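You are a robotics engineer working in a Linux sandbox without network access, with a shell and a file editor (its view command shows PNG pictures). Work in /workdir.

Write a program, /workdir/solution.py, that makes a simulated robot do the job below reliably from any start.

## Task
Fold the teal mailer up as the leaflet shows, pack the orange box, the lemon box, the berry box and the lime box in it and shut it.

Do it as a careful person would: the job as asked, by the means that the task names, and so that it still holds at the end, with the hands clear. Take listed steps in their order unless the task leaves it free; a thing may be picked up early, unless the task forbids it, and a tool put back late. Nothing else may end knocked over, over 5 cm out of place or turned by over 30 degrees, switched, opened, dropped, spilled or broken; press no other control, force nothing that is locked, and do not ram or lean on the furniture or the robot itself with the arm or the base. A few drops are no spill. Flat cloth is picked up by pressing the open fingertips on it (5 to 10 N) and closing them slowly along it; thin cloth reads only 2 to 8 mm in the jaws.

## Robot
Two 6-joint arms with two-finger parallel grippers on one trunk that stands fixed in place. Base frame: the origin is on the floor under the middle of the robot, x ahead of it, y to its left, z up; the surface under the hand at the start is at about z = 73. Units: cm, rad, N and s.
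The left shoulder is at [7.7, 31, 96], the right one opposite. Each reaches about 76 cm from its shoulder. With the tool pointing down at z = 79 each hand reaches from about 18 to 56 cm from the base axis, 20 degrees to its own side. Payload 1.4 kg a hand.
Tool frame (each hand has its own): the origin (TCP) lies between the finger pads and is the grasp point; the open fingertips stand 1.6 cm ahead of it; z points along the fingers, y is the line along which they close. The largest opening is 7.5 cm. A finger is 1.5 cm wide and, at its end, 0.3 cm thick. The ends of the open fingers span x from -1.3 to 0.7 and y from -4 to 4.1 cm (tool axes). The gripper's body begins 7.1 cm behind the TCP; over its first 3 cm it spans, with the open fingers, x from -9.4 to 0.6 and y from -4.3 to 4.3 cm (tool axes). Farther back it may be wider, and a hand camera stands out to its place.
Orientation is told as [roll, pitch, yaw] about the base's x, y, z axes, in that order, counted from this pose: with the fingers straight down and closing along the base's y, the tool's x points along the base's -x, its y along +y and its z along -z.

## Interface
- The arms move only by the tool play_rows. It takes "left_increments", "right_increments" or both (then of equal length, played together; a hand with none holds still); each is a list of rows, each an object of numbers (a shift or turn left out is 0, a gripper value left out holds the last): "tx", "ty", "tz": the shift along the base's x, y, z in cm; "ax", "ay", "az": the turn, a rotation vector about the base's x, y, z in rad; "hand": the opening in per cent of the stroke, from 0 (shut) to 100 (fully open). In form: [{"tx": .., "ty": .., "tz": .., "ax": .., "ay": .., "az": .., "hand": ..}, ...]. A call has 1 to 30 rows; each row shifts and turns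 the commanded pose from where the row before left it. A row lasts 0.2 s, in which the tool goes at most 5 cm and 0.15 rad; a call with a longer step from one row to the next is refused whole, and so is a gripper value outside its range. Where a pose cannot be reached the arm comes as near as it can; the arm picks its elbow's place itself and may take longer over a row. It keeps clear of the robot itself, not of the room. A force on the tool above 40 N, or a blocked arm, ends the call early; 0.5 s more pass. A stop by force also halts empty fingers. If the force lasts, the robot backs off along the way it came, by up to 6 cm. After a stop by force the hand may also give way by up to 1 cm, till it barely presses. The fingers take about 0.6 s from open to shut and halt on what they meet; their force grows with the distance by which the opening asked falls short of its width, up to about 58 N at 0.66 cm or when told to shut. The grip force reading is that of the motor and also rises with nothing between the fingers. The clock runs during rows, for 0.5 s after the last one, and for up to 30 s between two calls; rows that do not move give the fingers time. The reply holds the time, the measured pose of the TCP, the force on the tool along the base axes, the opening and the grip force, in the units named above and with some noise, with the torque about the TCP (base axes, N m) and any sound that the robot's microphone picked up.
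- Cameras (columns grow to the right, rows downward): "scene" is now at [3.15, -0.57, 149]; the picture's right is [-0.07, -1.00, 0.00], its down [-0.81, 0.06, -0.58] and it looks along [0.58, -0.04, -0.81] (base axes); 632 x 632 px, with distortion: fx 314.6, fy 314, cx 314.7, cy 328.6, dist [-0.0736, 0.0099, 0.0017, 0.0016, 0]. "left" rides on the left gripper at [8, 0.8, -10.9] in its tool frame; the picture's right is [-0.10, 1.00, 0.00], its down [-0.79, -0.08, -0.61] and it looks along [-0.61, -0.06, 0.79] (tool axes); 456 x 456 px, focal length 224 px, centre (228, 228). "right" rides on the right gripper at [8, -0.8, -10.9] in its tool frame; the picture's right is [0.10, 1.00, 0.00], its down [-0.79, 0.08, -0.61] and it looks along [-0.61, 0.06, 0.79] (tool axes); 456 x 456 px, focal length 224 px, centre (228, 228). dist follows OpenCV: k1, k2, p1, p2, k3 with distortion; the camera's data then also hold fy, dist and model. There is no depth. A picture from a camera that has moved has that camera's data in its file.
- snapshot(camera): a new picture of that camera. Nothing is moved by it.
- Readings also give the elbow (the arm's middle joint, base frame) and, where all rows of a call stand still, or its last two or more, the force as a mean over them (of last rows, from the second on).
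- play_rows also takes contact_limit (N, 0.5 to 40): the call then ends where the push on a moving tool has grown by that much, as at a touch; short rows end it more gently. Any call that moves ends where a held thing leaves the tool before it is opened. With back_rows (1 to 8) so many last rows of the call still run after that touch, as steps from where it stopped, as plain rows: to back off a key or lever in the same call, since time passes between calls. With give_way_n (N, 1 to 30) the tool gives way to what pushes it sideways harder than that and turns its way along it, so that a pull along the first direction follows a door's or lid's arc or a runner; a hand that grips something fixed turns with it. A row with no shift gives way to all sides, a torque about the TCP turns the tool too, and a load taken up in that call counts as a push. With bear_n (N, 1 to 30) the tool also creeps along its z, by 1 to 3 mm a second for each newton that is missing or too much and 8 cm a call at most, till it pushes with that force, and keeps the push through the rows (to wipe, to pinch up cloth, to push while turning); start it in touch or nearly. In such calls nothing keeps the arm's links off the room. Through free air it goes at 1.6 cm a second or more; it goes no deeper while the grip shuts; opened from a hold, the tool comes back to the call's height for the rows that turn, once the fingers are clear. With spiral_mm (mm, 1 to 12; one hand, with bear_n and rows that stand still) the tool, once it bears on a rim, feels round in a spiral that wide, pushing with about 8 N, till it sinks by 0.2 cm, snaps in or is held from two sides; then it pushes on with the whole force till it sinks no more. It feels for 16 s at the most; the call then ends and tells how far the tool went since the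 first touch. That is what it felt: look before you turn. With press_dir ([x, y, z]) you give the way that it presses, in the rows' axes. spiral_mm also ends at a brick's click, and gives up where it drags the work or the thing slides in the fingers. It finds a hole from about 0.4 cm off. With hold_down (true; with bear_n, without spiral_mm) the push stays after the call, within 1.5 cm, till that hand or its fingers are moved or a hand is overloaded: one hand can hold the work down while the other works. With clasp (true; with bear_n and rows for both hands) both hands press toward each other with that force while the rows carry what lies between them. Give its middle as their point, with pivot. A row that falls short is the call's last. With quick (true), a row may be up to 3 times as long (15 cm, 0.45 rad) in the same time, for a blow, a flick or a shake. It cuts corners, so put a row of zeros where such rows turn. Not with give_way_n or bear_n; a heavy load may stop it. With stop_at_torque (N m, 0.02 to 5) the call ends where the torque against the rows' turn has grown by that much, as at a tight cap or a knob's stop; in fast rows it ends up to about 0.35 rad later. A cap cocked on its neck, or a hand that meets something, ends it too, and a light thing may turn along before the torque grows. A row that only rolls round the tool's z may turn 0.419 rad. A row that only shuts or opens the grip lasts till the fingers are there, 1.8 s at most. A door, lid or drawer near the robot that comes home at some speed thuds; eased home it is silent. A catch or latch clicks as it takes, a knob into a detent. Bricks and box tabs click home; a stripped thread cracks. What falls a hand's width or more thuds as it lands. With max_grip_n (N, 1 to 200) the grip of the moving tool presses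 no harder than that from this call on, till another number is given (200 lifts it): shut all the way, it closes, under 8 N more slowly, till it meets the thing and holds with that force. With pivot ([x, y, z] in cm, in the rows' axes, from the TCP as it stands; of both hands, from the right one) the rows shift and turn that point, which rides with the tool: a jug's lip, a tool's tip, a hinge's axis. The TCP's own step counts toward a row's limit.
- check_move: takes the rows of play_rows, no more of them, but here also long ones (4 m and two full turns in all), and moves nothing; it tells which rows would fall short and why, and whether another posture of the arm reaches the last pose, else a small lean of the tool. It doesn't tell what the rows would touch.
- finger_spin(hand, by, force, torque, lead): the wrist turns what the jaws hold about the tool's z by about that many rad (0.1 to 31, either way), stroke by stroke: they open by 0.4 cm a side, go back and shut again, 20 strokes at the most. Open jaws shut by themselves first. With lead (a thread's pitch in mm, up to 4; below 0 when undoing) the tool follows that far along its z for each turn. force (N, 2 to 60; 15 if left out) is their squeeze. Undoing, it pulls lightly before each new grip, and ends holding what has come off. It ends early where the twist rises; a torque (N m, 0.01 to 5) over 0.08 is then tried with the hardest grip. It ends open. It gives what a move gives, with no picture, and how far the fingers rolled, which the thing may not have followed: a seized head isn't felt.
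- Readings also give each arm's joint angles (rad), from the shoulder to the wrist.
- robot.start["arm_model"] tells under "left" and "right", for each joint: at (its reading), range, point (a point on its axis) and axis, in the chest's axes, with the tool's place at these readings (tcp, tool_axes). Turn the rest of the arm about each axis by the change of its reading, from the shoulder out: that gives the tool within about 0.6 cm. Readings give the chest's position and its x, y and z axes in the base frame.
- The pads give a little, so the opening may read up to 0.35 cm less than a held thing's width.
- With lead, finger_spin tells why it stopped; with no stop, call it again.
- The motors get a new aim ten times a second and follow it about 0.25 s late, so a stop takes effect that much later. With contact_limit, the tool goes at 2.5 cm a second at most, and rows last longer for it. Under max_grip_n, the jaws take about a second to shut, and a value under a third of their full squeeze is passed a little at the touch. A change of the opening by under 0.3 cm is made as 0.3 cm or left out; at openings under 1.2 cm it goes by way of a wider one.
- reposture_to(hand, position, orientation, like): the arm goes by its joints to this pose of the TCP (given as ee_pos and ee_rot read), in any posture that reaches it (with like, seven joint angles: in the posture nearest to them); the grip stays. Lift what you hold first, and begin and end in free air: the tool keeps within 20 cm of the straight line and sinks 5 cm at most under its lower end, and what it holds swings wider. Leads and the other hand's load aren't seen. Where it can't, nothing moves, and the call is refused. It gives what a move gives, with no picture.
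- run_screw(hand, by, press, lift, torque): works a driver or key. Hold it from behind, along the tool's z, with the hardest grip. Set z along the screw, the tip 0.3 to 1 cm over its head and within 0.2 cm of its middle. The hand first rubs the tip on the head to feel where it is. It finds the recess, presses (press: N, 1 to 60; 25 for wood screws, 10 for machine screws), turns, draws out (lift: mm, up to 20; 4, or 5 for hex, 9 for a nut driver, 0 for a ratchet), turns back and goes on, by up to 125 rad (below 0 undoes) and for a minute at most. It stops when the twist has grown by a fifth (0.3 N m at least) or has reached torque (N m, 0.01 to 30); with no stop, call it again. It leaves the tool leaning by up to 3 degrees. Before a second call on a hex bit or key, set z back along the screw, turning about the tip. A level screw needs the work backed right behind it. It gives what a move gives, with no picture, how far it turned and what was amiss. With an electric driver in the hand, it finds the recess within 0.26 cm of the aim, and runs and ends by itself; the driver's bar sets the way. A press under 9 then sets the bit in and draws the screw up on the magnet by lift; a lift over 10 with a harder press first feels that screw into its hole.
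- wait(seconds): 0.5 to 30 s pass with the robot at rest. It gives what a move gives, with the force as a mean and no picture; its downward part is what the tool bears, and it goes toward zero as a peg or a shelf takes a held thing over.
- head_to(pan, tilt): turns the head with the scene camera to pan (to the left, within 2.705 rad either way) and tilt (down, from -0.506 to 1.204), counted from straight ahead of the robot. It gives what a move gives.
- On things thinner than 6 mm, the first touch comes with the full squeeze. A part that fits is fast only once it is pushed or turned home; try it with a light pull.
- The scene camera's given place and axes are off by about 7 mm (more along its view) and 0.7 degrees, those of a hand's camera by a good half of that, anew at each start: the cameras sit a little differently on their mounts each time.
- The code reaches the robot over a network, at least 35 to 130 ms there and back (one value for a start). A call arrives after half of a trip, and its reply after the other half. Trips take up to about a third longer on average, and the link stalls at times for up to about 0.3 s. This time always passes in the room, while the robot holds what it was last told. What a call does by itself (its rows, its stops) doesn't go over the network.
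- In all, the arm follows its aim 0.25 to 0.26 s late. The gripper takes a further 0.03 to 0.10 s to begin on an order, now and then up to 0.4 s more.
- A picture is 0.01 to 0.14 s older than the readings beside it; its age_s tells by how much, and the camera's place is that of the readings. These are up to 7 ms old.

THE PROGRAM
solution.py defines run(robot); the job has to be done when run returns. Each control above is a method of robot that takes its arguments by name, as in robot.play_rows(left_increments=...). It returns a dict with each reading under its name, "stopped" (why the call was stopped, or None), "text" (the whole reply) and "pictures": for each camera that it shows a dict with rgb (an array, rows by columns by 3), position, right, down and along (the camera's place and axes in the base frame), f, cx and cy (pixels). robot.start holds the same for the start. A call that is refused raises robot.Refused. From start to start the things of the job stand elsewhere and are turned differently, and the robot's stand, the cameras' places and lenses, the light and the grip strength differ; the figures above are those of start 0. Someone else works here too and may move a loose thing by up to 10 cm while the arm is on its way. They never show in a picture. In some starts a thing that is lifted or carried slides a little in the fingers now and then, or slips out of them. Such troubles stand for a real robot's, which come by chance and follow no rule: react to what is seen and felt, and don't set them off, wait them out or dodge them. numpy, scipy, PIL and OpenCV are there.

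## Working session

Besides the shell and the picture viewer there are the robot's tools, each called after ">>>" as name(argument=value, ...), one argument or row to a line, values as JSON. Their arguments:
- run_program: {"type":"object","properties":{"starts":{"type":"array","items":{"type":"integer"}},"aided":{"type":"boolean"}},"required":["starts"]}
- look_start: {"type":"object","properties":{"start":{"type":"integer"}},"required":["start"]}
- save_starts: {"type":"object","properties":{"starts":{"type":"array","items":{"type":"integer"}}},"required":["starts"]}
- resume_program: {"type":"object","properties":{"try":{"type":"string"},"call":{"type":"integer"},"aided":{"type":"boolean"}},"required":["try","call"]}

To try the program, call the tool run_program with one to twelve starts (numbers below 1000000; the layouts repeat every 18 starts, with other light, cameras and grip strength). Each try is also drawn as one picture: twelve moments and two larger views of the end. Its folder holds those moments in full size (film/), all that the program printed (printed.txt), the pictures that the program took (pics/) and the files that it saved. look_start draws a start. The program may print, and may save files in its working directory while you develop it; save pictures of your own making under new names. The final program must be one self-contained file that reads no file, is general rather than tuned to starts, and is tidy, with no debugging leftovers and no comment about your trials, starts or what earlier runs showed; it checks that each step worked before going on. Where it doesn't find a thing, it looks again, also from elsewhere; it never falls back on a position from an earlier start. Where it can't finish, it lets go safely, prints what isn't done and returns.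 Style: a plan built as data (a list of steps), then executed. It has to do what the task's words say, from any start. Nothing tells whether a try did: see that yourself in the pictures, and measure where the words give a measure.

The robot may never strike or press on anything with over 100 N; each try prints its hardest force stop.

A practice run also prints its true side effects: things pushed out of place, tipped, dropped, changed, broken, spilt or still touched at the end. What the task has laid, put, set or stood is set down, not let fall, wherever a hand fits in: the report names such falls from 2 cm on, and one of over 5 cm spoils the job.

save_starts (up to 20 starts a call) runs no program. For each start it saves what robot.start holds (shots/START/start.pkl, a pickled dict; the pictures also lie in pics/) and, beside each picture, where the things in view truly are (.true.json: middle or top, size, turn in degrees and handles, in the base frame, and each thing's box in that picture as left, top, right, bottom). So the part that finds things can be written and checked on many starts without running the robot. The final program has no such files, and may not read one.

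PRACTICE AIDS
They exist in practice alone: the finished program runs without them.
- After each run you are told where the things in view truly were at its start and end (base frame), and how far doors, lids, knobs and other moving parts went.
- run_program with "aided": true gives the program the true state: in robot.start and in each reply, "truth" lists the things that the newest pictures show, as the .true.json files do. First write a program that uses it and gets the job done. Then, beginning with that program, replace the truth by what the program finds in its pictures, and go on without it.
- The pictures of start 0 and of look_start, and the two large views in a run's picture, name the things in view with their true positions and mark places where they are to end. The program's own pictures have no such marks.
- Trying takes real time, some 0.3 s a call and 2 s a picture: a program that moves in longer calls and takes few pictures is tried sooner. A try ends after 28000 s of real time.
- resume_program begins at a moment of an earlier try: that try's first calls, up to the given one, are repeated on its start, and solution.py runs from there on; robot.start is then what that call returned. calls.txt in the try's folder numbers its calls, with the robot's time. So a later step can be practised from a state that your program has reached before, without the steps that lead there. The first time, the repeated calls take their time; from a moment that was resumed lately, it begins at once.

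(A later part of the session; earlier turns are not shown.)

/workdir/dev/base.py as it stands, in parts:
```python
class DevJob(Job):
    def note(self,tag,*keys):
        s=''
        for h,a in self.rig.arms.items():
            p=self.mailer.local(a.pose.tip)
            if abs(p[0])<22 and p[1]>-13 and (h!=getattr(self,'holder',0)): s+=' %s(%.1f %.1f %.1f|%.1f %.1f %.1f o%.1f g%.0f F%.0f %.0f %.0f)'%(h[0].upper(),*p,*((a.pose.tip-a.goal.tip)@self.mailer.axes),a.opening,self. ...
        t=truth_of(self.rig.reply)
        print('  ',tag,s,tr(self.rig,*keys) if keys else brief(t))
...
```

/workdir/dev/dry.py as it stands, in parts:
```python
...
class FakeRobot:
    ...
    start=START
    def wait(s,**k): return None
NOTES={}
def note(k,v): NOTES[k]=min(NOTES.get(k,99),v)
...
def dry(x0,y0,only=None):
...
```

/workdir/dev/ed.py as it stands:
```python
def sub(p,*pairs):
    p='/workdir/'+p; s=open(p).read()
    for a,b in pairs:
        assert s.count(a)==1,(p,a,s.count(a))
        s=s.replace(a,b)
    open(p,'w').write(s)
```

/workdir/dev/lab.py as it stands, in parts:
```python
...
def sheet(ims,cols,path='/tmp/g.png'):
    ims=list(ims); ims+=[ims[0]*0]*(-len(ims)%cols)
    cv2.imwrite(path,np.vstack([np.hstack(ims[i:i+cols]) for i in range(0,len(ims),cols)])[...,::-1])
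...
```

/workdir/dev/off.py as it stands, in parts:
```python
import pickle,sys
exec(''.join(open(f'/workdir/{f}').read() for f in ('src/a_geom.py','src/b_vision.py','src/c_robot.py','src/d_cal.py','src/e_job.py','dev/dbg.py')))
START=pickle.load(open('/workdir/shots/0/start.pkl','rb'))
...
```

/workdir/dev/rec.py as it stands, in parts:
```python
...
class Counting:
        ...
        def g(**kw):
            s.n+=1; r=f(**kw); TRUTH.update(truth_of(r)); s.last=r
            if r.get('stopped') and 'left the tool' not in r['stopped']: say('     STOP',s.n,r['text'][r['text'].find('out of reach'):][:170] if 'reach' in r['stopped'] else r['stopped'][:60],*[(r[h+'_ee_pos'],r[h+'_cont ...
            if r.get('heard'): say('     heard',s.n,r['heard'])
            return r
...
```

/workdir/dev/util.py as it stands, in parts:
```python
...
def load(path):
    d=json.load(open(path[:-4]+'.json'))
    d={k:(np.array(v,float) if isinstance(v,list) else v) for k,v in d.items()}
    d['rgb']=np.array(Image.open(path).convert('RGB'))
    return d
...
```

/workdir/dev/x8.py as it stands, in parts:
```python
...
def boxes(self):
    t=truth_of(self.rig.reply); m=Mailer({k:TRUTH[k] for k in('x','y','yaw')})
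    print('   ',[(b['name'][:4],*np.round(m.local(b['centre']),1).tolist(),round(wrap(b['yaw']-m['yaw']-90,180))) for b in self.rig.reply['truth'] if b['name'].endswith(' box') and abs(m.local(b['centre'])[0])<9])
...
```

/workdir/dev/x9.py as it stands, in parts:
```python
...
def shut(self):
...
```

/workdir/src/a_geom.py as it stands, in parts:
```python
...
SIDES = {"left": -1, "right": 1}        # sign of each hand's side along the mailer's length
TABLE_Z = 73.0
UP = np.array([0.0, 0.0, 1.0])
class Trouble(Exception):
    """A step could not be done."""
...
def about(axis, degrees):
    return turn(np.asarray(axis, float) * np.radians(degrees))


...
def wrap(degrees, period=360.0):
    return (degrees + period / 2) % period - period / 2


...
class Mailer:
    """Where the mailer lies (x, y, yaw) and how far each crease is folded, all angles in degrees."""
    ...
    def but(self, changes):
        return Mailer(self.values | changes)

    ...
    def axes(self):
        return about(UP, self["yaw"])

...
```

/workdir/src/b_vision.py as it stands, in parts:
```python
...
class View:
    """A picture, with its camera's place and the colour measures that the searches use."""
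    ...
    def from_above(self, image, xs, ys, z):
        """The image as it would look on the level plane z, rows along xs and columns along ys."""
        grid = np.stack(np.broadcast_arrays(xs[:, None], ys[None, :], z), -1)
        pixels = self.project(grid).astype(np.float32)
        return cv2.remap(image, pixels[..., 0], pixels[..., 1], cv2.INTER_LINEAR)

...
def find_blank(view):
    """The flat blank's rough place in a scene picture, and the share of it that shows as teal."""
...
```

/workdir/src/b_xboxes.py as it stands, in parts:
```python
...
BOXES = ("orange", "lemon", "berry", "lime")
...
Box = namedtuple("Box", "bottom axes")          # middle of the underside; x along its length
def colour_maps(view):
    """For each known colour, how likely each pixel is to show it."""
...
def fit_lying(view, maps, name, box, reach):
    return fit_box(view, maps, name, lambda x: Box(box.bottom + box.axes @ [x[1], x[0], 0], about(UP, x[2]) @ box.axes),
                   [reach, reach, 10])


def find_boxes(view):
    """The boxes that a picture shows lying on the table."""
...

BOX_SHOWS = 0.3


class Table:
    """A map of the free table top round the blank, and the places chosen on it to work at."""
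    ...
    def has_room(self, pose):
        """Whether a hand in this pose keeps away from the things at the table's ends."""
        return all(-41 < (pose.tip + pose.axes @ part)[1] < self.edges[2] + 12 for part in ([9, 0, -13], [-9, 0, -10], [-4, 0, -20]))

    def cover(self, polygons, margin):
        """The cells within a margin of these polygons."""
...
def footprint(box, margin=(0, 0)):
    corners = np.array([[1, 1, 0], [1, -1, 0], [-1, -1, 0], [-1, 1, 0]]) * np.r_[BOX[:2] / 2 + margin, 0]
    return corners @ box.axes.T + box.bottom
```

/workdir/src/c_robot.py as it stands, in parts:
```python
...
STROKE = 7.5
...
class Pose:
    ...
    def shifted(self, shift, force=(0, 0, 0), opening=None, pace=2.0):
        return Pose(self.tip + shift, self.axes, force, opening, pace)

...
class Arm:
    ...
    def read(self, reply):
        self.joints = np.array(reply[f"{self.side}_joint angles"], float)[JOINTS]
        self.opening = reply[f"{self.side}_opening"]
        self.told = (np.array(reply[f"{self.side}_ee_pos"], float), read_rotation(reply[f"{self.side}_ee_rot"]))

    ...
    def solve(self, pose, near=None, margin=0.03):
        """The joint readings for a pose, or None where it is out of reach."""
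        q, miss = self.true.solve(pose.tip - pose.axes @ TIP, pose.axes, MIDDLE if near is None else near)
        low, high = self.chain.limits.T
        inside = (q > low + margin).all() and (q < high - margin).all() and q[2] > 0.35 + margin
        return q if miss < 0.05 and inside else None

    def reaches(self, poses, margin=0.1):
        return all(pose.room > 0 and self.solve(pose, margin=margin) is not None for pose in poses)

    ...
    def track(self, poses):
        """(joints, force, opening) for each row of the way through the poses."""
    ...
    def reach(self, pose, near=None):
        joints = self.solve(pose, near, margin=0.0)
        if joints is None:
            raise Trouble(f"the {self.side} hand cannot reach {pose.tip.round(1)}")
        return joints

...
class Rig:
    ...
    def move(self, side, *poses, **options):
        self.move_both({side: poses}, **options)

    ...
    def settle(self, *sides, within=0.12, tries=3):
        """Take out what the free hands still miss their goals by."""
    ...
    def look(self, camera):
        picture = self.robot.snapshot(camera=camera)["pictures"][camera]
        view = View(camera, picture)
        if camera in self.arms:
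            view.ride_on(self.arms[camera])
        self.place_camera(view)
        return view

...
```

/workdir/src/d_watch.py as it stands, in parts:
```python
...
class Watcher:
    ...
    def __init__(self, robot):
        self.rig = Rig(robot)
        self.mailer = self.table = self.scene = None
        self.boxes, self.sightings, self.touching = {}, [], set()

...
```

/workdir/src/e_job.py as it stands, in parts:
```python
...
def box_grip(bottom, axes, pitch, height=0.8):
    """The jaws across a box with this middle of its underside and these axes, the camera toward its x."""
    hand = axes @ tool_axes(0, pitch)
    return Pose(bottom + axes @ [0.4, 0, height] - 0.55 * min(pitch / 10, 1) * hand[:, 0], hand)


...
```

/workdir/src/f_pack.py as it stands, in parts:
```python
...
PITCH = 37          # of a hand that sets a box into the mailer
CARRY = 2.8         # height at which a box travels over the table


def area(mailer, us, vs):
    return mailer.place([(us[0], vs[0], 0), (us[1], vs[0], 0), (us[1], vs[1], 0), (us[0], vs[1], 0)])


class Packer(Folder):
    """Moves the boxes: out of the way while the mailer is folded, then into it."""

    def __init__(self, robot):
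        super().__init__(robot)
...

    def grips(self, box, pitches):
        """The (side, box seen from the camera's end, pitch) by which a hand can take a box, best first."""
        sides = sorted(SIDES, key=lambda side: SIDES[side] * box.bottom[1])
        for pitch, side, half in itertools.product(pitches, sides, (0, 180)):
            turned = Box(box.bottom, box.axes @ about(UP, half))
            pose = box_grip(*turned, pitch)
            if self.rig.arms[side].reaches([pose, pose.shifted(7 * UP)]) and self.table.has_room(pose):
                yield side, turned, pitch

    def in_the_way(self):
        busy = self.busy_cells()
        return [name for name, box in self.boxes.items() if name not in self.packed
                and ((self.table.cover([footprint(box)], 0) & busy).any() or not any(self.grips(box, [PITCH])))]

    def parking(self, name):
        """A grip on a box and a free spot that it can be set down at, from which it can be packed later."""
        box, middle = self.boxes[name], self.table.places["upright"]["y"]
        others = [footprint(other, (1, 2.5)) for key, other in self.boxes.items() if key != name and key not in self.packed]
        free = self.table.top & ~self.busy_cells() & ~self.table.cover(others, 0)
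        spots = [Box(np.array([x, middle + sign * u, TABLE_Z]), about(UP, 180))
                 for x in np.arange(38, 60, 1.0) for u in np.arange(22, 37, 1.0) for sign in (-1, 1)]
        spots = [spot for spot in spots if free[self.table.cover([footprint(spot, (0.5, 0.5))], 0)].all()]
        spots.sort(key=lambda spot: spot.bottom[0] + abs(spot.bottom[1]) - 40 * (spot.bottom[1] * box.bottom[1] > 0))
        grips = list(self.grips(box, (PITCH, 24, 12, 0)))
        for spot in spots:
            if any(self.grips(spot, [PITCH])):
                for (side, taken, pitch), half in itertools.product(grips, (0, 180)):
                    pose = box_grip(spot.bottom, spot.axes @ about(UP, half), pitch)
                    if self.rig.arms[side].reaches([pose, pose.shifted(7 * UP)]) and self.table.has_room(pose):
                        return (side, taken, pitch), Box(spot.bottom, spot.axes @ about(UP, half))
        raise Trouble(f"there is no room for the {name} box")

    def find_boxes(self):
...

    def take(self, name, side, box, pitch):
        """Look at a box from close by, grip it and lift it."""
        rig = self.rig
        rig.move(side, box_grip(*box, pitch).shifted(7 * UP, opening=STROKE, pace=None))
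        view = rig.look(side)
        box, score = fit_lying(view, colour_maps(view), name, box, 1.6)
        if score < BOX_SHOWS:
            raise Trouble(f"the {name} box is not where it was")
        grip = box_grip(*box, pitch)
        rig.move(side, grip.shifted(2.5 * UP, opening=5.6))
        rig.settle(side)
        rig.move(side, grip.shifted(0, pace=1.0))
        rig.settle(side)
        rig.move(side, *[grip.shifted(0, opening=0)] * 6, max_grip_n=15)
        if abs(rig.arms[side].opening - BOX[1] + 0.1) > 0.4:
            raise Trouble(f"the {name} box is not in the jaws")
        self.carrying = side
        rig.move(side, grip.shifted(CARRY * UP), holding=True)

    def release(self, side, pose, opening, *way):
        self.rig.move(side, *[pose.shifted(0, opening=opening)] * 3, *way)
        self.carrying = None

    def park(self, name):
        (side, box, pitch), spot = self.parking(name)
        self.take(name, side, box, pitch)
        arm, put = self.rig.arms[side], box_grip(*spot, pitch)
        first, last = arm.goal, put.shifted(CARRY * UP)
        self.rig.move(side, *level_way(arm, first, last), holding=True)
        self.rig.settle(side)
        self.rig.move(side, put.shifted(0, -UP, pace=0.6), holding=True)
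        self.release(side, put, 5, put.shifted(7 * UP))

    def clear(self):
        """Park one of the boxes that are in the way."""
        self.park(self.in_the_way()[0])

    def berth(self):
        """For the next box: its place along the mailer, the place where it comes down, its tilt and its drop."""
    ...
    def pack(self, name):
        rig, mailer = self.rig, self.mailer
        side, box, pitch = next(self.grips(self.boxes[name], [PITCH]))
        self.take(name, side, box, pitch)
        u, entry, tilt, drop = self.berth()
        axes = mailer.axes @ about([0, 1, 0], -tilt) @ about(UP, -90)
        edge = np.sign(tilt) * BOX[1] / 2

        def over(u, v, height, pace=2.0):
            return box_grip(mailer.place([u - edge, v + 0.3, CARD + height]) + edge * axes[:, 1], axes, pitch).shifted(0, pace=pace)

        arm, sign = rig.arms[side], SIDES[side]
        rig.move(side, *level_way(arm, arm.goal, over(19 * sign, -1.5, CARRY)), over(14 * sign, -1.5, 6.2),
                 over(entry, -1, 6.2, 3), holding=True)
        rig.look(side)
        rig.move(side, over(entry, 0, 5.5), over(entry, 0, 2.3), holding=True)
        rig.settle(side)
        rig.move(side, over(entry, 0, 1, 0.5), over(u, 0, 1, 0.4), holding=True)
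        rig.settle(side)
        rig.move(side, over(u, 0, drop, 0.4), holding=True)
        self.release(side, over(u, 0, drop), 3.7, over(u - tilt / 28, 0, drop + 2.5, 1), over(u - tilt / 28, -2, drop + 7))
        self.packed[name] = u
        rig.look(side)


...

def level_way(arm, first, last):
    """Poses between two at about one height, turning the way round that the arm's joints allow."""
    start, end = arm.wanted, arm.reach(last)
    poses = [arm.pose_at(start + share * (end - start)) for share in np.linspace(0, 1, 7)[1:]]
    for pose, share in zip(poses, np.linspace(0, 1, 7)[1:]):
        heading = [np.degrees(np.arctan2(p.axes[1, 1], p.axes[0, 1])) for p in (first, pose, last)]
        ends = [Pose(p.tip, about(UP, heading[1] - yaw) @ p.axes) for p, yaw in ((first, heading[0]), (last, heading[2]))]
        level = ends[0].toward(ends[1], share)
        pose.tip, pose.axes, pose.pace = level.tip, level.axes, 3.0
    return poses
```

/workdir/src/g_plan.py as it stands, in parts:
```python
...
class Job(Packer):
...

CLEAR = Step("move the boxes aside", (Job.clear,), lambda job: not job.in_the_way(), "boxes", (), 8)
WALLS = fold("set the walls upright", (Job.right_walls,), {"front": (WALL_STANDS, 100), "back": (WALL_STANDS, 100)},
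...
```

View /workdir/runs/095_start0/film.png

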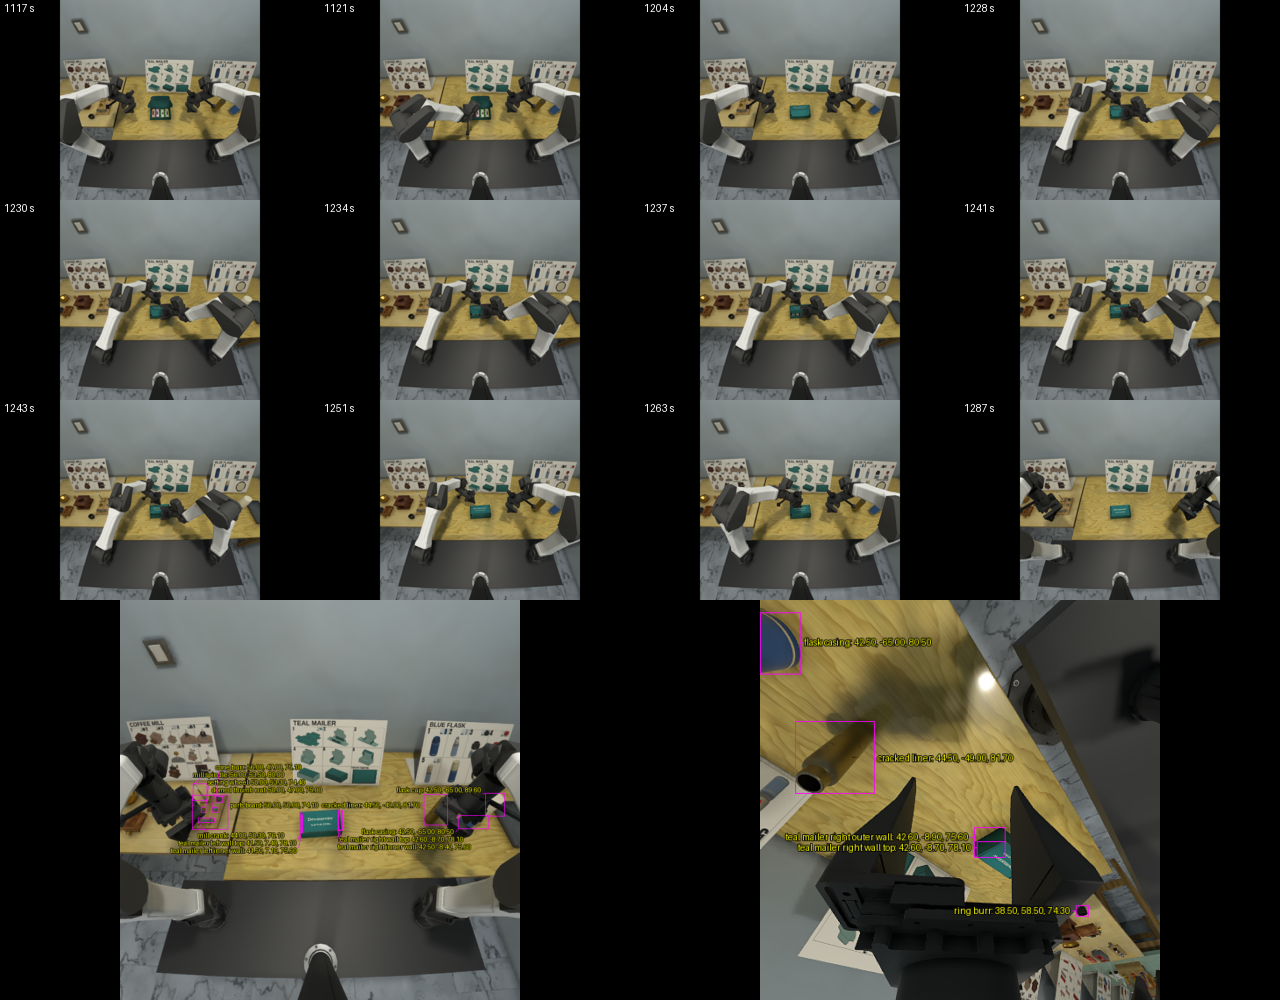

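```bash
cd /workdir; cat /tmp/t3.py; ls shots; ls runs | tail -24; cat runs/076_start11/log.txt runs/076_start1/log.txt | cut -c1-200
```

```text
exec(open('/workdir/dev/lab.py').read())
BOX_SHOWS=0
R=records('076'); ims=[]
def err(b,t): 
    d=(b.bottom-[t[0],t[1],73]); return '%.1f,%.1f,%.0f'%(d[0],d[1],wrap(np.degrees(np.arctan2(b.axes[1,0],b.axes[0,0]))-t[3],180))
for r in R:
    v=view_of(r)
    if r['tag']=='cal':
        t0=time.time(); B=find_boxes(v); maps=colour_maps(v); m,_=find_blank(v); T=Table(v,m,B)
        print('\n',r['run'],*['%s %s s%.2f'%(n[:4],err(b,r['boxes'][n]),box_score(v,maps,n,b,.55)) for n,b in B.items()],T.edges,'%.1f %.1f'%(T.places['flat']['x'],T.places['flat']['y']),'t%.1f'%(time.time()-t0))
        im=v.from_above(v.rgb,T.XS,T.YS,73.); im[~T.top]//=3; ims.append(im[::-1,::-1])
    elif r['tag'].startswith('box') :
        n=r['tag'][4:]; b,s=fit_lying(v,colour_maps(v),n,B[n],1.5); print('  hand',n[:4],((b.bottom-B[n].bottom)[:2]).round(1),'s%.2f'%s,end='')
print()
for s in range(18):
    st=pickle.load(open(f'/workdir/shots/{s}/start.pkl','rb')); v=View('scene',st['pictures']['scene'])
    t=json.load(open(f'/workdir/shots/{s}/pics/000_scene.true.json')); t={x['name'][:-4]:(*x['centre'],x['yaw']) for x in [x for x in t.values() if isinstance(x,list) and x and isinstance(x[0],dict)][0] if x['name'].endswith(' box')}
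    B=find_boxes(v); maps=colour_maps(v); print(s,*['%s%s %.2f'%(n[:2],'' if n in t and np.linalg.norm(b.bottom[:2]-t[n][:2])<2.2 else '!',box_score(v,maps,n,b,.55)) for n,b in B.items()],end=' | ')
sheet(ims,6)
0
1
10
11
12
13
14
15
16
17
2
3
4
5
6
7
8
9
076_start2
077_start0
077_start5
078_start0
078_start1
078_start11
078_start5
079_start0
080_start0
081_start0
082_start0
083_start0
084_start0
085_start0
086_start0
087_start0
088_start0
089_start0
090_start0
091_start0
092_start0
093_start0
094_start0
095_start0cat: runs/076_start11/log.txt: No such file or directory
cat: runs/076_start1/log.txt: No such file or directory
```

```bash
cd /workdir; cat runs/078_start11/log.txt runs/078_start1/log.txt | cut -c1-200; cat > /tmp/lay.py <<'E'
exec(open('/workdir/dev/lab.py').read())
ims=[]; L={}
for s in range(18):
    st=pickle.load(open(f'/workdir/shots/{s}/start.pkl','rb')); v=View('scene',st['pictures']['scene'])
    B=find_boxes(v); m,sh=find_blank(v); T=Table(v,m,B)
    print(s,'%.0f %.0f %.0f'%(m['x'],m['y'],m['yaw']),np.round(T.edges),[round(T.places['first'][k],1) for k in 'xy'],*['%s(%.0f,%.0f,%.0f)'%(n[:2],*b.bottom[:2],np.degrees(np.arctan2(b.axes[1,0],b.axes[0,0]))) for n,b in B.items()])
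    im=v.from_above(v.rgb,T.XS,T.YS,73.); im[~T.top]=im[~T.top]*0.6; im=np.ascontiguousarray(im[::-1,::-1]); im=cv2.resize(im,None,fx=1.6,fy=1.6); cv2.putText(im,str(s),(3,14),0,.5,(255,0,0),2); ims.append(im)
sheet(ims,4)
E
python3 /tmp/lay.py
```

```text
== 0 c0
[c0 t0] survey
cal [(215, 0.09), (195, 0.13), (175, 0.2), (186, 0.12), (233, 0.16), (176, 0.25)] 0.2 [-0.1 -0.1  0. ]
== 1 c16
[c16 t31] clear
[c34 t76] clear
[c52 t103] clear
     !! c52 Trouble('there is no room for the lime box') 
[c53 t103] clear
     !! c53 Trouble('there is no room for the lime box') 
[c54 t103] clear
     !! c54 Trouble('there is no room for the lime box') 
[c55 t103] clear
     !! c55 Trouble('there is no room for the lime box') 
[c56 t103] clear
     !! c56 Trouble('there is no room for the lime box') 
[c57 t103] clear
     !! c57 Trouble('there is no room for the lime box') 
FAILED 1 could not move the boxes aside
== 0 c0
[c0 t0] survey
cal [(224, 0.09), (186, 0.19), (114, 0.07), (168, 0.11), (94, 0.21), (185, 0.1)] -0.5 [ 0.5 -0.1  0. ]
== 1 c16
[c16 t31] clear
[c34 t62] clear
[c52 t89] clear
     !! c52 Trouble('there is no room for the berry box') 
[c53 t89] clear
     !! c53 Trouble('there is no room for the berry box') 
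[c54 t89] clear
     !! c54 Trouble('there is no room for the berry box') 
[c55 t89] clear
     !! c55 Trouble('there is no room for the berry box') 
[c56 t89] clear
     !! c56 Trouble('there is no room for the berry box') 
[c57 t89] clear
     !! c57 Trouble('there is no room for the berry box') 
FAILED 1 could not move the boxes aside
0 38 -1 -72 [20. 64. 36.] [np.float64(35.5), np.float64(-1.0)] or(58,30,108) le(56,-36,5) be(52,16,43) li(54,-25,35)
1 49 9 -92 [30. 73. 38.] [np.float64(42.0), np.float64(1.0)] le(62,-23,26) be(67,14,32) li(51,-29,154)
2 43 16 -100 [26. 46. 47.] [np.float64(31.0), np.float64(2.0)] or(42,34,100) le(58,-17,38) be(53,41,90)
3 42 -2 -56 [28. 72. 40.] [np.float64(41.0), np.float64(2.0)]
4 43 -4 -124 [30. 80. 43.] [np.float64(43.0), np.float64(2.0)] or(57,30,22) be(70,21,42)
5 37 -2 -56 [24. 69. 39.] [np.float64(36.0), np.float64(2.0)] or(46,31,145) le(54,-20,86) li(52,-32,125)
6 34 -12 -124 [20. 48. 37.] [np.float64(31.0), np.float64(0.0)] or(39,23,16) le(36,-36,110) li(52,-30,41)
7 36 -9 -60 [20. 61. 30.] [np.float64(35.3), np.float64(-5.0)] or(38,-40,91) le(38,-40,91) be(37,17,160) li(52,-28,172)
8 36 10 -56 [19. 52. 42.] [np.float64(31.0), np.float64(2.0)] or(42,27,54) le(46,-18,53) li(58,-19,57)
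9 30 -2 -88 [22. 62. 37.] [np.float64(35.5), np.float64(0.0)] or(41,32,125) le(40,-17,17) be(52,28,7) li(55,-25,33)
10 43 -2 40 [24. 69. 32.] [np.float64(36.5), np.float64(-5.0)] or(62,14,13) le(56,-45,175) be(68,23,10) li(54,-30,125)
11 28 -8 -92 [20. 50. 26.] [np.float64(31.0), np.float64(-5.0)] or(26,14,167) le(42,-37,141) li(25,-37,3)
12 31 6 -92 [19. 60. 36.] [np.float64(34.5), np.float64(-1.0)] or(33,23,167) le(41,-22,7) li(37,-31,89)
13 24 6 -84 [18. 46. 42.] [np.float64(31.0), np.float64(2.0)] or(48,24,44) le(34,-25,166) be(35,35,44) li(53,-22,118)
14 31 10 -52 [18. 47. 41.] [np.float64(31.0), np.float64(2.0)] or(37,31,98) le(39,-32,47) be(56,33,41) li(56,-21,140)
15 40 6 120 [24. 68. 40.] [np.float64(36.0), np.float64(2.0)] or(47,30,140) le(38,-31,178)
16 33 -10 -76 [19. 63. 30.] [np.float64(35.5), np.float64(-5.0)] or(47,18,69) le(33,-37,-3) be(50,8,26)
17 38 -15 -80 [20. 65. 32.] [np.float64(35.5), np.float64(-5.0)] or(48,19,126) le(50,-38,124) be(58,19,71) li(47,-29,168)
```

View /tmp/g.png

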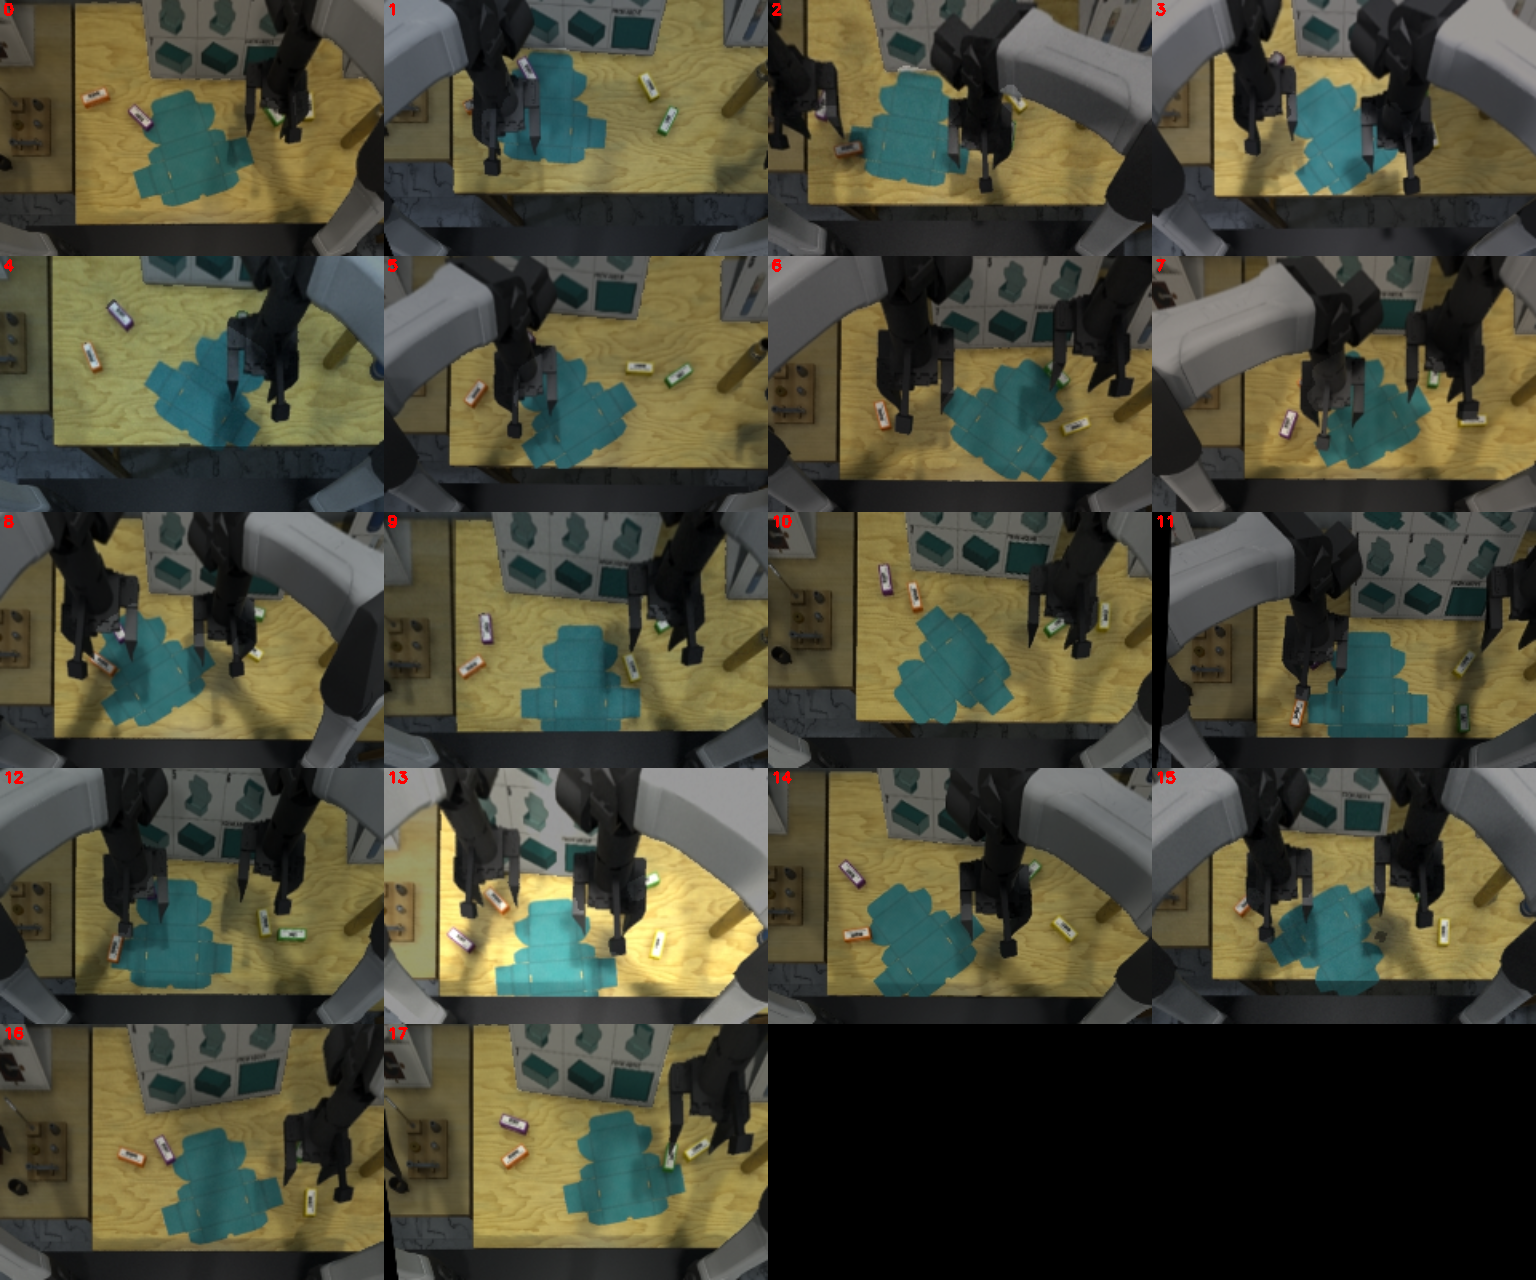

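```bash
cd /workdir; cat > dev/layouts.py <<'E'
import json,glob
def layout(s):
    T={}
    for f in glob.glob(f'/workdir/shots/{s}/pics/*.true.json'):
        t=json.load(open(f))
        for x in [x for x in t.values() if isinstance(x,list) and x and isinstance(x[0],dict)][0]: T[x['name']]=x
    return T
if __name__=='__main__':
    for s in range(18):
        T=layout(s); print(s,*['%s(%.0f,%.0f,%.0f)'%(n[:3]+n.split()[-1][:3],*x['centre'][:2],x['yaw']) for n,x in T.items() if n.endswith((' box','liner','leaflet','board','casing'))])
E
python3 dev/layouts.py
```

```text
0 orabox(59,30,-70) lembox(55,-36,-177) berbox(52,15,45) limbox(54,-26,-147)
1 orabox(56,28,-66) lembox(61,-24,-153) berbox(66,13,-151) limbox(51,-30,-26) cralin(54,-49,90)
2 orabox(41,33,-78) lembox(56,-18,-141) berbox(54,40,-19) limbox(45,-16,-7)
3 orabox(56,31,-11) lembox(47,-27,-168) berbox(69,22,143) limbox(61,-22,-82)
4 orabox(55,29,22) berbox(68,20,-137) limbox(64,-17,-178)
5 orabox(46,33,145) lembox(54,-18,-93) berbox(62,19,-51) limbox(52,-30,125)
6 orabox(38,23,16) lembox(36,-35,110) berbox(59,20,101) limbox(51,-29,41)
7 orabox(50,10,128) lembox(37,-39,-88) berbox(36,17,-20) limbox(52,-28,174)
8 orabox(42,26,-125) lembox(47,-20,-121) berbox(53,22,-150) limbox(59,-20,76)
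9 orabox(39,31,124) lembox(38,-18,-162) berbox(50,26,-176) limbox(52,-30,120) parboa(45,50,-90)
10 orabox(62,13,-167) lembox(56,-45,177) berbox(67,22,8) limbox(54,-31,-55) parboa(55,45,-90)
11 orabox(26,13,-13) lembox(42,-38,-35) berbox(44,7,130) limbox(25,-38,4)
12 orabox(33,23,-13) lembox(41,-22,-172) berbox(53,13,14) limbox(37,-30,88)
13 orabox(48,23,-137) lembox(35,-26,-14) berbox(36,34,-129) limbox(54,-22,-68)
14 orabox(38,32,98) lembox(40,-32,-134) berbox(56,33,43) limbox(57,-21,138) parboa(50,55,-90)
15 orabox(48,30,137) lembox(39,-32,-2) berbox(64,24,-70) limbox(53,-24,10)
16 orabox(48,19,-109) lembox(34,-36,-3) berbox(50,8,-152) limbox(51,-34,-22) parboa(50,45,-90)
17 orabox(47,18,-54) lembox(49,-38,-55) berbox(57,18,-109) limbox(47,-30,170) parboa(50,45,-90)
```

```bash
cd /workdir; cat > dev/park.py <<'E'
exec(open('/workdir/dev/dry.py').read().split("if __name__")[0])
exec(open('/workdir/dev/layouts.py').read().split("if __name__")[0])
EDG={0:(20,64,36),1:(30,74,38),2:(26,65,47),3:(28,72,40),4:(30,80,43),5:(24,69,39),6:(20,58,37),7:(20,61,30),8:(19,60,42),9:(22,62,37),10:(24,69,32),11:(20,56,26),12:(19,60,36),13:(18,56,42),14:(18,60,41),15:(24,68,40),16:(19,63,30),17:(20,65,32)}
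def setup(s):
    job=JOB[0]=Job(FakeRobot()); job.table=T=object.__new__(Table); front,back,left=T.edges=EDG[s]; L=layout(s)
    T.top=(T.XS[:,None]>=front)&(T.YS<=left)&~((T.XS[:,None]>back)&(np.abs(T.YS-(left-38))<21))&~((np.hypot(T.XS[:,None]-front-24,T.YS-left+85)<3))&(T.XS[:,None]<back+12)
    y=np.clip(left-37,-5,2); first=np.clip(min(back-25.5,max(35.5,front+12.5)),31,43)
    T.places={n:Mailer(dict(x=x,y=y,yaw=-90.)) for n,x in (('first',first),('flat',min(first,35.5)),('upright',41.5))}
    m=L['teal mailer']; job.mailer=Mailer(dict(x=m['centre'][0],y=m['centre'][1],yaw=m['yaw']))
    job.boxes={n:Box(np.array([*L[n+' box']['centre'][:2],73.]),about(UP,L[n+' box']['yaw'])) if n+' box' in L else Box(np.array([52,-28,73.]),about(UP,70)) for n in BOXES}
    job.states=[]; job.mode=''
    return job
def clear(job):
    for k in range(8):
        w=job.in_the_way()
        if not w: return
        try: name,(side,box,pitch),spot=job.parking()
        except Trouble as e: print(' !!',e,end=''); return
        print(f' {name[:2]}:{side[0]}{pitch}({spot.bottom[0]:.0f},{spot.bottom[1]:.0f})',end=''); job.boxes[name]=spot
if __name__=='__main__':
  for s in map(int,sys.argv[1:] or range(18)):
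    job=setup(s); t0=time.time(); print(s,end=':'); clear(job); print(' |',end='')
    job.mailer=job.table.places['first']; clear(job); print(' |',end='')
    job.mailer=job.table.places['upright'].but({'back':90,'front':90,'right outer':90,'left outer':90}); job.latched=set(SIDES)
    for n in BOXES: clear(job); job.packed[n]=0
    print('  t%.0f'%(time.time()-t0))
E
python3 - <<'E'
exec(open('/workdir/dev/ed.py').read())
sub('src/f_pack.py',("""        return [name for name, box in self.boxes.items() if name not in self.packed
                and ((self.table.cover([footprint(box)], 0) & busy).any() or not any(self.grips(box, [PITCH])))]

    def parking(self, name):
        \"\"\"A grip on a box and a free spot that it can be set down at, from which it can be packed later.\"\"\"
        box, middle = self.boxes[name], self.table.places["upright"]["y"]
""","""        return [name for name, box in self.boxes.items() if name not in self.packed and (
            (self.table.cover([footprint(box)], 0) & busy).any() or self.latched and not any(self.grips(box, [PITCH])))]

    def parking(self):
        \"\"\"A box that is in the way, a grip on it, and a free spot from which it can be packed later.\"\"\"
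        for name in self.in_the_way():
            found = self.parking_for(name)
            if found:
                return name, *found
        raise Trouble("there is no room for the boxes")

    def parking_for(self, name):
        box, middle = self.boxes[name], self.table.places["upright"]["y"]
"""),("""        raise Trouble(f"there is no room for the {name} box")
""","""        return None
"""),("""    def park(self, name):
        (side, box, pitch), spot = self.parking(name)
""","""    def park(self):
        \"\"\"Move one of the boxes that are in the way.\"\"\"
        name, (side, box, pitch), spot = self.parking()
"""),("""    def clear(self):
        \"\"\"Park one of the boxes that are in the way.\"\"\"
        self.park(self.in_the_way()[0])

""",""))
sub('src/g_plan.py',("(Job.clear,)","(Job.park,)"))
sub('src/d_watch.py',("self.boxes, self.sightings, self.touching = {}, [], set()","self.boxes, self.sightings, self.touching, self.latched = {}, [], set(), set()"))
sub('dev/dry.py',("Job.clear","Job.park"))
E
python3 dev/park.py
```

```text
0: be:l37(38,27) li:r37(38,-29) | |  t2
1: or:l37(38,29) le:r37(38,-27) !! there is no room for the boxes | !! there is no room for the boxes | !! there is no room for the boxes !! there is no room for the boxes !! there is no room for the boxes  t14
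2: or:l37(56,30) le:r37(38,-26) li:r37(38,-33) | |  t1
3: !! there is no room for the boxes | !! there is no room for the boxes | !! there is no room for the boxes !! there is no room for the boxes !! there is no room for the boxes !! there is no room for the boxes  t25
4: le:r24(38,-27) li:r37(38,-34) !! there is no room for the boxes | !! there is no room for the boxes | !! there is no room for the boxes !! there is no room for the boxes !! there is no room for the boxes  t16
5: le:r37(38,-26) be:l37(54,26) | |  t1
6: or:l37(38,28) be:l37(38,35) li:r37(47,-36) | |  t2
7: or:l37(38,25) be:l37(48,23) li:r37(46,-33) | |  t1
8: or:l37(38,31) le:r37(38,-26) be:l37(38,38) li:r37(38,-33) | |  t2
9: le:r37(38,-28) be:l37(53,24) li:r37(38,-35) | |  t1
10: or:l37(38,24) li:r37(38,-33) | | !! there is no room for the boxes !! there is no room for the boxes  t9
11: or:r24(50,-33) be:l37(38,23) | | !! there is no room for the boxes !! there is no room for the boxes !! there is no room for the boxes !! there is no room for the boxes  t22
12: or:l24(38,29) le:r37(47,-29) be:l37(48,27) li:r37(38,-36) | |  t2
13: or:l37(45,30) li:r37(38,-34) | | le:r24(38,-20)  t2
14: or:l37(38,34) li:r37(48,-26) | | le:r12(38,-20)  t2
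15: li:r37(49,-26) | | !! there is no room for the boxes !! there is no room for the boxes !! there is no room for the boxes  t7
16: or:l37(38,23) be:l37(48,23) li:r37(45,-33) | | le:r24(38,-40)  t2
17: or:l37(38,23) li:r37(38,-39) !! there is no room for the boxes | !! there is no room for the boxes | !! there is no room for the boxes !! there is no room for the boxes !! there is no room for the boxes  t13
```

```bash
cd /workdir; cat > /tmp/a.py <<'E'
__name__='x'
exec(open('/workdir/dev/park.py').read())
for s,n in ((1,'berry'),(3,'berry'),(4,'berry'),(4,'lime'),(3,'lime'),(10,'berry'),(10,'lemon'),(15,'berry'),(17,'berry'),(17,'lemon'),(11,'lime'),(11,'lemon'),(6,'berry')):
    job=setup(s); b=job.boxes[n]; side='left' if b.bottom[1]>0 else 'right'; arm=job.rig.arms[side]
    print(s,n,b.bottom[:2])
    for half in (0,180):
        ax=b.axes@about(UP,half); o=[]
        for pitch in (-37,-24,-12,0,12,24,37,48,58):
            p=box_grip(b.bottom,ax,pitch); m=[]
            for q in (p,p.shifted(3*UP),p.shifted(7*UP)):
                j=arm.solve(q,margin=0)
                lo,hi=arm.chain.limits.T; lo=lo.copy(); lo[2]=.35
                m.append('-' if j is None else 'j%d:%.0f'%(np.minimum(j-lo,hi-j).argmin(),np.degrees(np.minimum(j-lo,hi-j).min())))
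            if m[0]!='-': o.append(f"{pitch}:{'/'.join(m)}{'' if job.table.has_room(p) else ' NOROOM'}{'' if p.room>0 else ' BODY'}")
        print('   yaw %.0f'%np.degrees(np.arctan2(ax[1,0],ax[0,0])),'  '.join(o))
E
python3 /tmp/a.py
```

```text
1 berry [65.8 12.9]
   yaw -151 48:j2:30/j2:29/j2:26  58:j2:44/j4:44/j2:43
   yaw 29 
3 berry [69.2 22.3]
   yaw 143 37:j2:3/-/-  48:j2:38/j2:38/j2:36  58:j1:52/j2:53/j2:53
   yaw -37 
4 berry [67.8 20. ]
   yaw -137 48:j2:8/j2:7/-  58:j2:29/j2:29/j2:28
   yaw 43 
4 lime [ 64.4 -16.7]
   yaw -178 37:j2:46/j2:46/j2:43  48:j1:61/j2:64/j2:63  58:j3:59/j3:63/j3:69
   yaw 2 
3 lime [ 60.8 -21.5]
   yaw -82 
   yaw 98 
10 berry [67.2 22.1]
   yaw 8 
   yaw -172 37:j2:35/j2:34/j2:30  48:j2:56/j2:56/j2:54  58:j1:58/j1:63/j1:68
10 lemon [ 56.5 -44.8]
   yaw 177 12:j2:23/j2:20/j2:12 NOROOM  24:j2:54/j2:53/j2:49 NOROOM  37:j1:70/j1:74/j2:72 NOROOM  48:j2:67/j2:67/j2:68 NOROOM  58:j3:46/j3:51/j2:57 NOROOM
   yaw -3 
15 berry [64.4 24.5]
   yaw -70 -37:j2:7/j2:8/j2:2
   yaw 110 48:j2:13/j2:11/j2:3  58:j2:24/j2:23/j2:21
17 berry [57.3 18.2]
   yaw -109 0:j2:6/-/-  12:j2:15/j2:11/-  24:j2:18/j2:15/j2:3  37:j2:16/j2:13/j2:1  48:j2:4/-/-
   yaw 71 -24:j2:14/j2:12/j2:5  -12:j2:18/j2:15/j2:7  0:j2:18/j2:14/j2:3  12:j2:13/j2:8/-
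17 lemon [ 49.4 -37.9]
   yaw -55 
   yaw 125 -12:j3:20/j3:16/j3:9 NOROOM  0:j3:37/j3:32/j3:26 NOROOM  12:j3:52/j3:47/j3:40 NOROOM  24:j3:67/j3:62/j3:55 NOROOM  37:j4:60/j4:60/j4:60  48:j4:50/j4:50/j4:50  58:j4:41/j4:41/j4:41
11 lime [ 25.2 -37.6]
   yaw 4 
   yaw -176 -37:j3:30/j3:25/j3:18  -24:j3:44/j3:38/j3:30  -12:j2:44/j2:45/j3:40 BODY  0:j2:33/j2:35/j2:38 BODY  12:j2:23/j2:25/j2:29 BODY  24:j2:12/j2:14/j2:19 BODY  37:j2:1/j2:3/j2:9 BODY
11 lemon [ 42.1 -37.9]
   yaw -35 
   yaw 145 -24:j3:14/j3:10/j3:4 NOROOM  -12:j3:32/j3:27/j3:21 NOROOM  0:j3:49/j3:44/j3:37 NOROOM  12:j2:65/j3:60/j3:53 NOROOM  24:j2:51/j2:52/j2:55  37:j2:37/j2:38/j2:41  48:j2:28/j2:28/j2:30  58:j2:21/j2:21/j2:21
6 berry [59.  20.3]
   yaw 101 24:j2:23/j2:20/j2:12  37:j2:34/j2:33/j2:28  48:j2:39/j2:39/j3:35  58:j4:31/j4:31/j4:31
   yaw -79 -37:j5:18/j5:18/j5:18  -24:j5:16/j5:16/j5:16  -12:j5:14/j5:14/j5:14  0:j5:11/j5:11/-
```

```bash
cd /workdir; python3 - <<'E'
exec(open('/workdir/dev/ed.py').read())
sub('src/b_xboxes.py',("""        \"\"\"Whether a hand in this pose keeps away from the things at the table's ends.\"\"\"
        return all(-41 < (pose.tip + pose.axes @ part)[1] < self.edges[2] + 12 for part in ([9, 0, -13], [-9, 0, -10], [-4, 0, -20]))
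""","""        \"\"\"Whether a hand in this pose keeps away from what stands behind and beside the free top.\"\"\"
        points, (_, back, left) = pose.tip + HULL @ pose.axes.T, self.edges
        x, y, _ = points[points[:, 2] < TABLE_Z + 19].T
        free = self.top[tuple(np.minimum(np.searchsorted(cells, at), len(cells) - 1) for cells, at in ((self.XS, x), (self.YS, y)))]
        return bool(((left - 82 < y) & (y < left + 10) & (free | (x < back - 1) | (y > left - 3))).all())
"""),("""BOX_SHOWS = 0.3
""","""BOX_SHOWS = 0.3
HULL = np.array([(x, side * y, -z) for x, y, z in ((9.8, 2, 12.5), (0.5, 6, 8), (-9.4, 6, 8), (-4.4, 4, 17), (-4.4, 4, 23))
                 for side in (-1, 1)])          # outer points of a hand, from its fingertip
"""))
sub('src/e_job.py',("0.55 * min(pitch / 10, 1) * hand[:, 0]","0.55 * np.clip(pitch / 10, -1, 1) * hand[:, 0]"))
sub('src/f_pack.py',("""    def grips(self, box, pitches):
        \"\"\"The (side, box seen from the camera's end, pitch) by which a hand can take a box, best first.\"\"\"
        sides = sorted(SIDES, key=lambda side: SIDES[side] * box.bottom[1])
        for pitch, side, half in itertools.product(pitches, sides, (0, 180)):
            turned = Box(box.bottom, box.axes @ about(UP, half))
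            pose = box_grip(*turned, pitch)
            if self.rig.arms[side].reaches([pose, pose.shifted(7 * UP)]) and self.table.has_room(pose):
                yield side, turned, pitch
""","""    def allows(self, grip, box):
        pose = grip.on(box)
        return self.table.has_room(pose) and self.rig.arms[grip.side].reaches([pose, pose.shifted(HOVER * UP)])

    def grips(self, box, pitches=(PITCH,), twists=(0,)):
        \"\"\"The grips by which a box can be taken, best first.\"\"\"
        sides = sorted(SIDES, key=lambda side: SIDES[side] * box.bottom[1])
        grips = (Grip(side, pitch, twist + half) for side, twist, pitch, half in itertools.product(sides, twists, pitches, (0, 180)))
        return (grip for grip in grips if self.allows(grip, box))
"""),
("not any(self.grips(box, [PITCH])))]","not any(self.grips(box)))]"),
("""        grips = list(self.grips(box, (PITCH, 24, 12, 0)))
        for spot in spots:
            if any(self.grips(spot, [PITCH])):
                for (side, taken, pitch), half in itertools.product(grips, (0, 180)):
                    pose = box_grip(spot.bottom, spot.axes @ about(UP, half), pitch)
                    if self.rig.arms[side].reaches([pose, pose.shifted(7 * UP)]) and self.table.has_room(pose):
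                        return (side, taken, pitch), Box(spot.bottom, spot.axes @ about(UP, half))
        return None
""","""        grips = list(itertools.islice(self.grips(box, (PITCH, 24, 12, 44, 0, -22), (0, 15, -15, 30, -30)), 6))
        for spot in spots[:150]:
            for grip, half in itertools.product(grips, (0, 180)):
                if self.allows(grip._replace(twist=half), spot) and any(self.grips(spot)):
                    return grip, grip._replace(twist=half).on(spot)
        return None
"""),
("""    def take(self, name, side, box, pitch):
        \"\"\"Look at a box from close by, grip it and lift it.\"\"\"
        rig = self.rig
        rig.move(side, box_grip(*box, pitch).shifted(7 * UP, opening=STROKE, pace=None))
        view = rig.look(side)
        box, score = fit_lying(view, colour_maps(view), name, box, 1.6)
        if score < BOX_SHOWS:
            raise Trouble(f"the {name} box is not where it was")
        grip = box_grip(*box, pitch)
        rig.move(side, grip.shifted(2.5 * UP, opening=5.6))
        rig.settle(side)
        rig.move(side, grip.shifted(0, pace=1.0))
        rig.settle(side)
        rig.move(side, *[grip.shifted(0, opening=0)] * 6, max_grip_n=15)
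""","""    def take(self, name, grip):
        \"\"\"Look at a box from close by, grip it and lift it.\"\"\"
        rig, side, box = self.rig, grip.side, self.boxes[name]
        rig.move(side, grip.on(box).shifted(HOVER * UP, opening=STROKE, pace=None))
        view = rig.look(side)
        box, score = fit_lying(view, colour_maps(view), name, box, 1.6)
        if score < BOX_SHOWS:
            raise Trouble(f"the {name} box is not where it was")
        pose = grip.on(box)
        rig.move(side, pose.shifted(2.5 * UP, opening=5.6 + abs(wrap(grip.twist, 180)) / 17))
        rig.settle(side)
        rig.move(side, pose.shifted(0, pace=1.0))
        rig.settle(side)
        rig.move(side, *[pose.shifted(0, opening=0)] * 8, max_grip_n=15)
"""),("rig.move(side, grip.shifted(CARRY * UP), holding=True)","rig.move(side, pose.shifted(CARRY * UP), holding=True)"),
("""        name, (side, box, pitch), spot = self.parking()
        self.take(name, side, box, pitch)
        arm, put = self.rig.arms[side], box_grip(*spot, pitch)
        first, last = arm.goal, put.shifted(CARRY * UP)
        self.rig.move(side, *level_way(arm, first, last), holding=True)
        self.rig.settle(side)
        self.rig.move(side, put.shifted(0, -UP, pace=0.6), holding=True)
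        self.release(side, put, 5, put.shifted(7 * UP))
""","""        name, grip, put = self.parking()
        rig, side = self.rig, grip.side
        self.take(name, grip)
        rig.move(side, *level_way(rig.arms[side], put.shifted(CARRY * UP)), holding=True)
        rig.settle(side)
        rig.move(side, put.shifted(0, -UP, pace=0.6), holding=True)
        self.release(side, put, 5, put.shifted(HOVER * UP))
"""),
("""        side, box, pitch = next(self.grips(self.boxes[name], [PITCH]))
        self.take(name, side, box, pitch)
""","""        side, pitch, _ = grip = next(self.grips(self.boxes[name]))
        self.take(name, grip)
"""),("level_way(arm, arm.goal, over(","level_way(arm, over("),
("""def level_way(arm, first, last):
    \"\"\"Poses between two at about one height, turning the way round that the arm's joints allow.\"\"\"
    start, end = arm.wanted, arm.reach(last)
""","""def level_way(arm, last):
    \"\"\"Poses on to one at about the same height, turning the way round that the arm's joints allow.\"\"\"
    first, start, end = arm.goal, arm.wanted, arm.reach(last)
"""),
("""CARRY = 2.8         # height at which a box travels over the table

""","""CARRY = 2.8         # height at which a box travels over the table
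HOVER = 6           # height from which a hand comes down on a box


class Grip(namedtuple("Grip", "side pitch twist")):
    \"\"\"A way to take a box; jaws that are twisted against it turn it as they shut.\"\"\"

    def on(self, box):
        return box_grip(box.bottom, box.axes @ about(UP, self.twist), self.pitch)

"""))
sub('dev/park.py',("name,(side,box,pitch),spot=job.parking()","name,g,put=job.parking(); side,pitch=g.side,f'{g.pitch}/{g.twist}'; spot=Box(np.r_[put.tip[:2],73],about(UP,180)); job.rig.arms[side].wanted=job.rig.arms[side].reach(g.on(job.boxes[name]).shifted(CARRY*UP)); job.rig.arms[side].track(level_way(job.rig.arms[side],put.shifted(CARRY*UP)))"))
E
python3 dev/park.py
```

```text
0: be:l37/180(38,27) li:r37/0(38,-29) | |  t1
1: or:l37/180(38,29) le:r37/0(38,-27) be:l37/-15(38,36) | |  t3
2: or:l37/180(56,30) le:r37/0(38,-26) li:r37/180(48,-26) | |  t2
3: be:l37/15(38,30) li:r37/210(38,-33) | |  t3
4: le:r12/0(38,-27) be:l37/-30(38,30) li:r37/0(48,-29) | |  t5
5: le:r37/0(38,-26) be:l37/180(54,26) | |  t1
6: or:l37/180(38,28) be:l37/15(38,35) li:r37/180(47,-36) | |  t2
7: or:l37/0(38,25) be:l37/180(48,23) li:r37/0(46,-33) | |  t1
8: or:l37/0(38,31) le:r37/0(38,-26) be:l37/0(38,38) li:r37/180(38,-33) | |  t2
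9: le:r37/0(38,-28) be:l37/0(53,24) li:r37/0(38,-35) | |  t1
10: or:l37/0(38,24) li:r37/180(38,-33) | | !! there is no room for the boxes !! there is no room for the boxes  t2
11: or:l-22/180(37,23) be:l37/0(47,23) | | li:r-22/180(37,-27)  t2
12: or:l24/180(38,29) le:r37/0(47,-29) be:l37/180(48,27) li:r37/0(38,-36) | |  t1
13: or:l37/0(45,30) li:r12/180(46,-26) | | le:r24/180(38,-33)  t1
14: or:l37/0(38,34) li:r37/0(48,-26) | | le:r0/0(38,-20)  t1
15: li:r37/180(49,-26) | | be:l37/195(38,24)  t1
16: or:l37/0(38,23) be:l37/0(48,23) li:r37/180(45,-33) | | le:r24/180(38,-40)  t1
17: or:l37/180(38,23) be:l24/0(38,30) li:r37/0(38,-39) | |  t1
```

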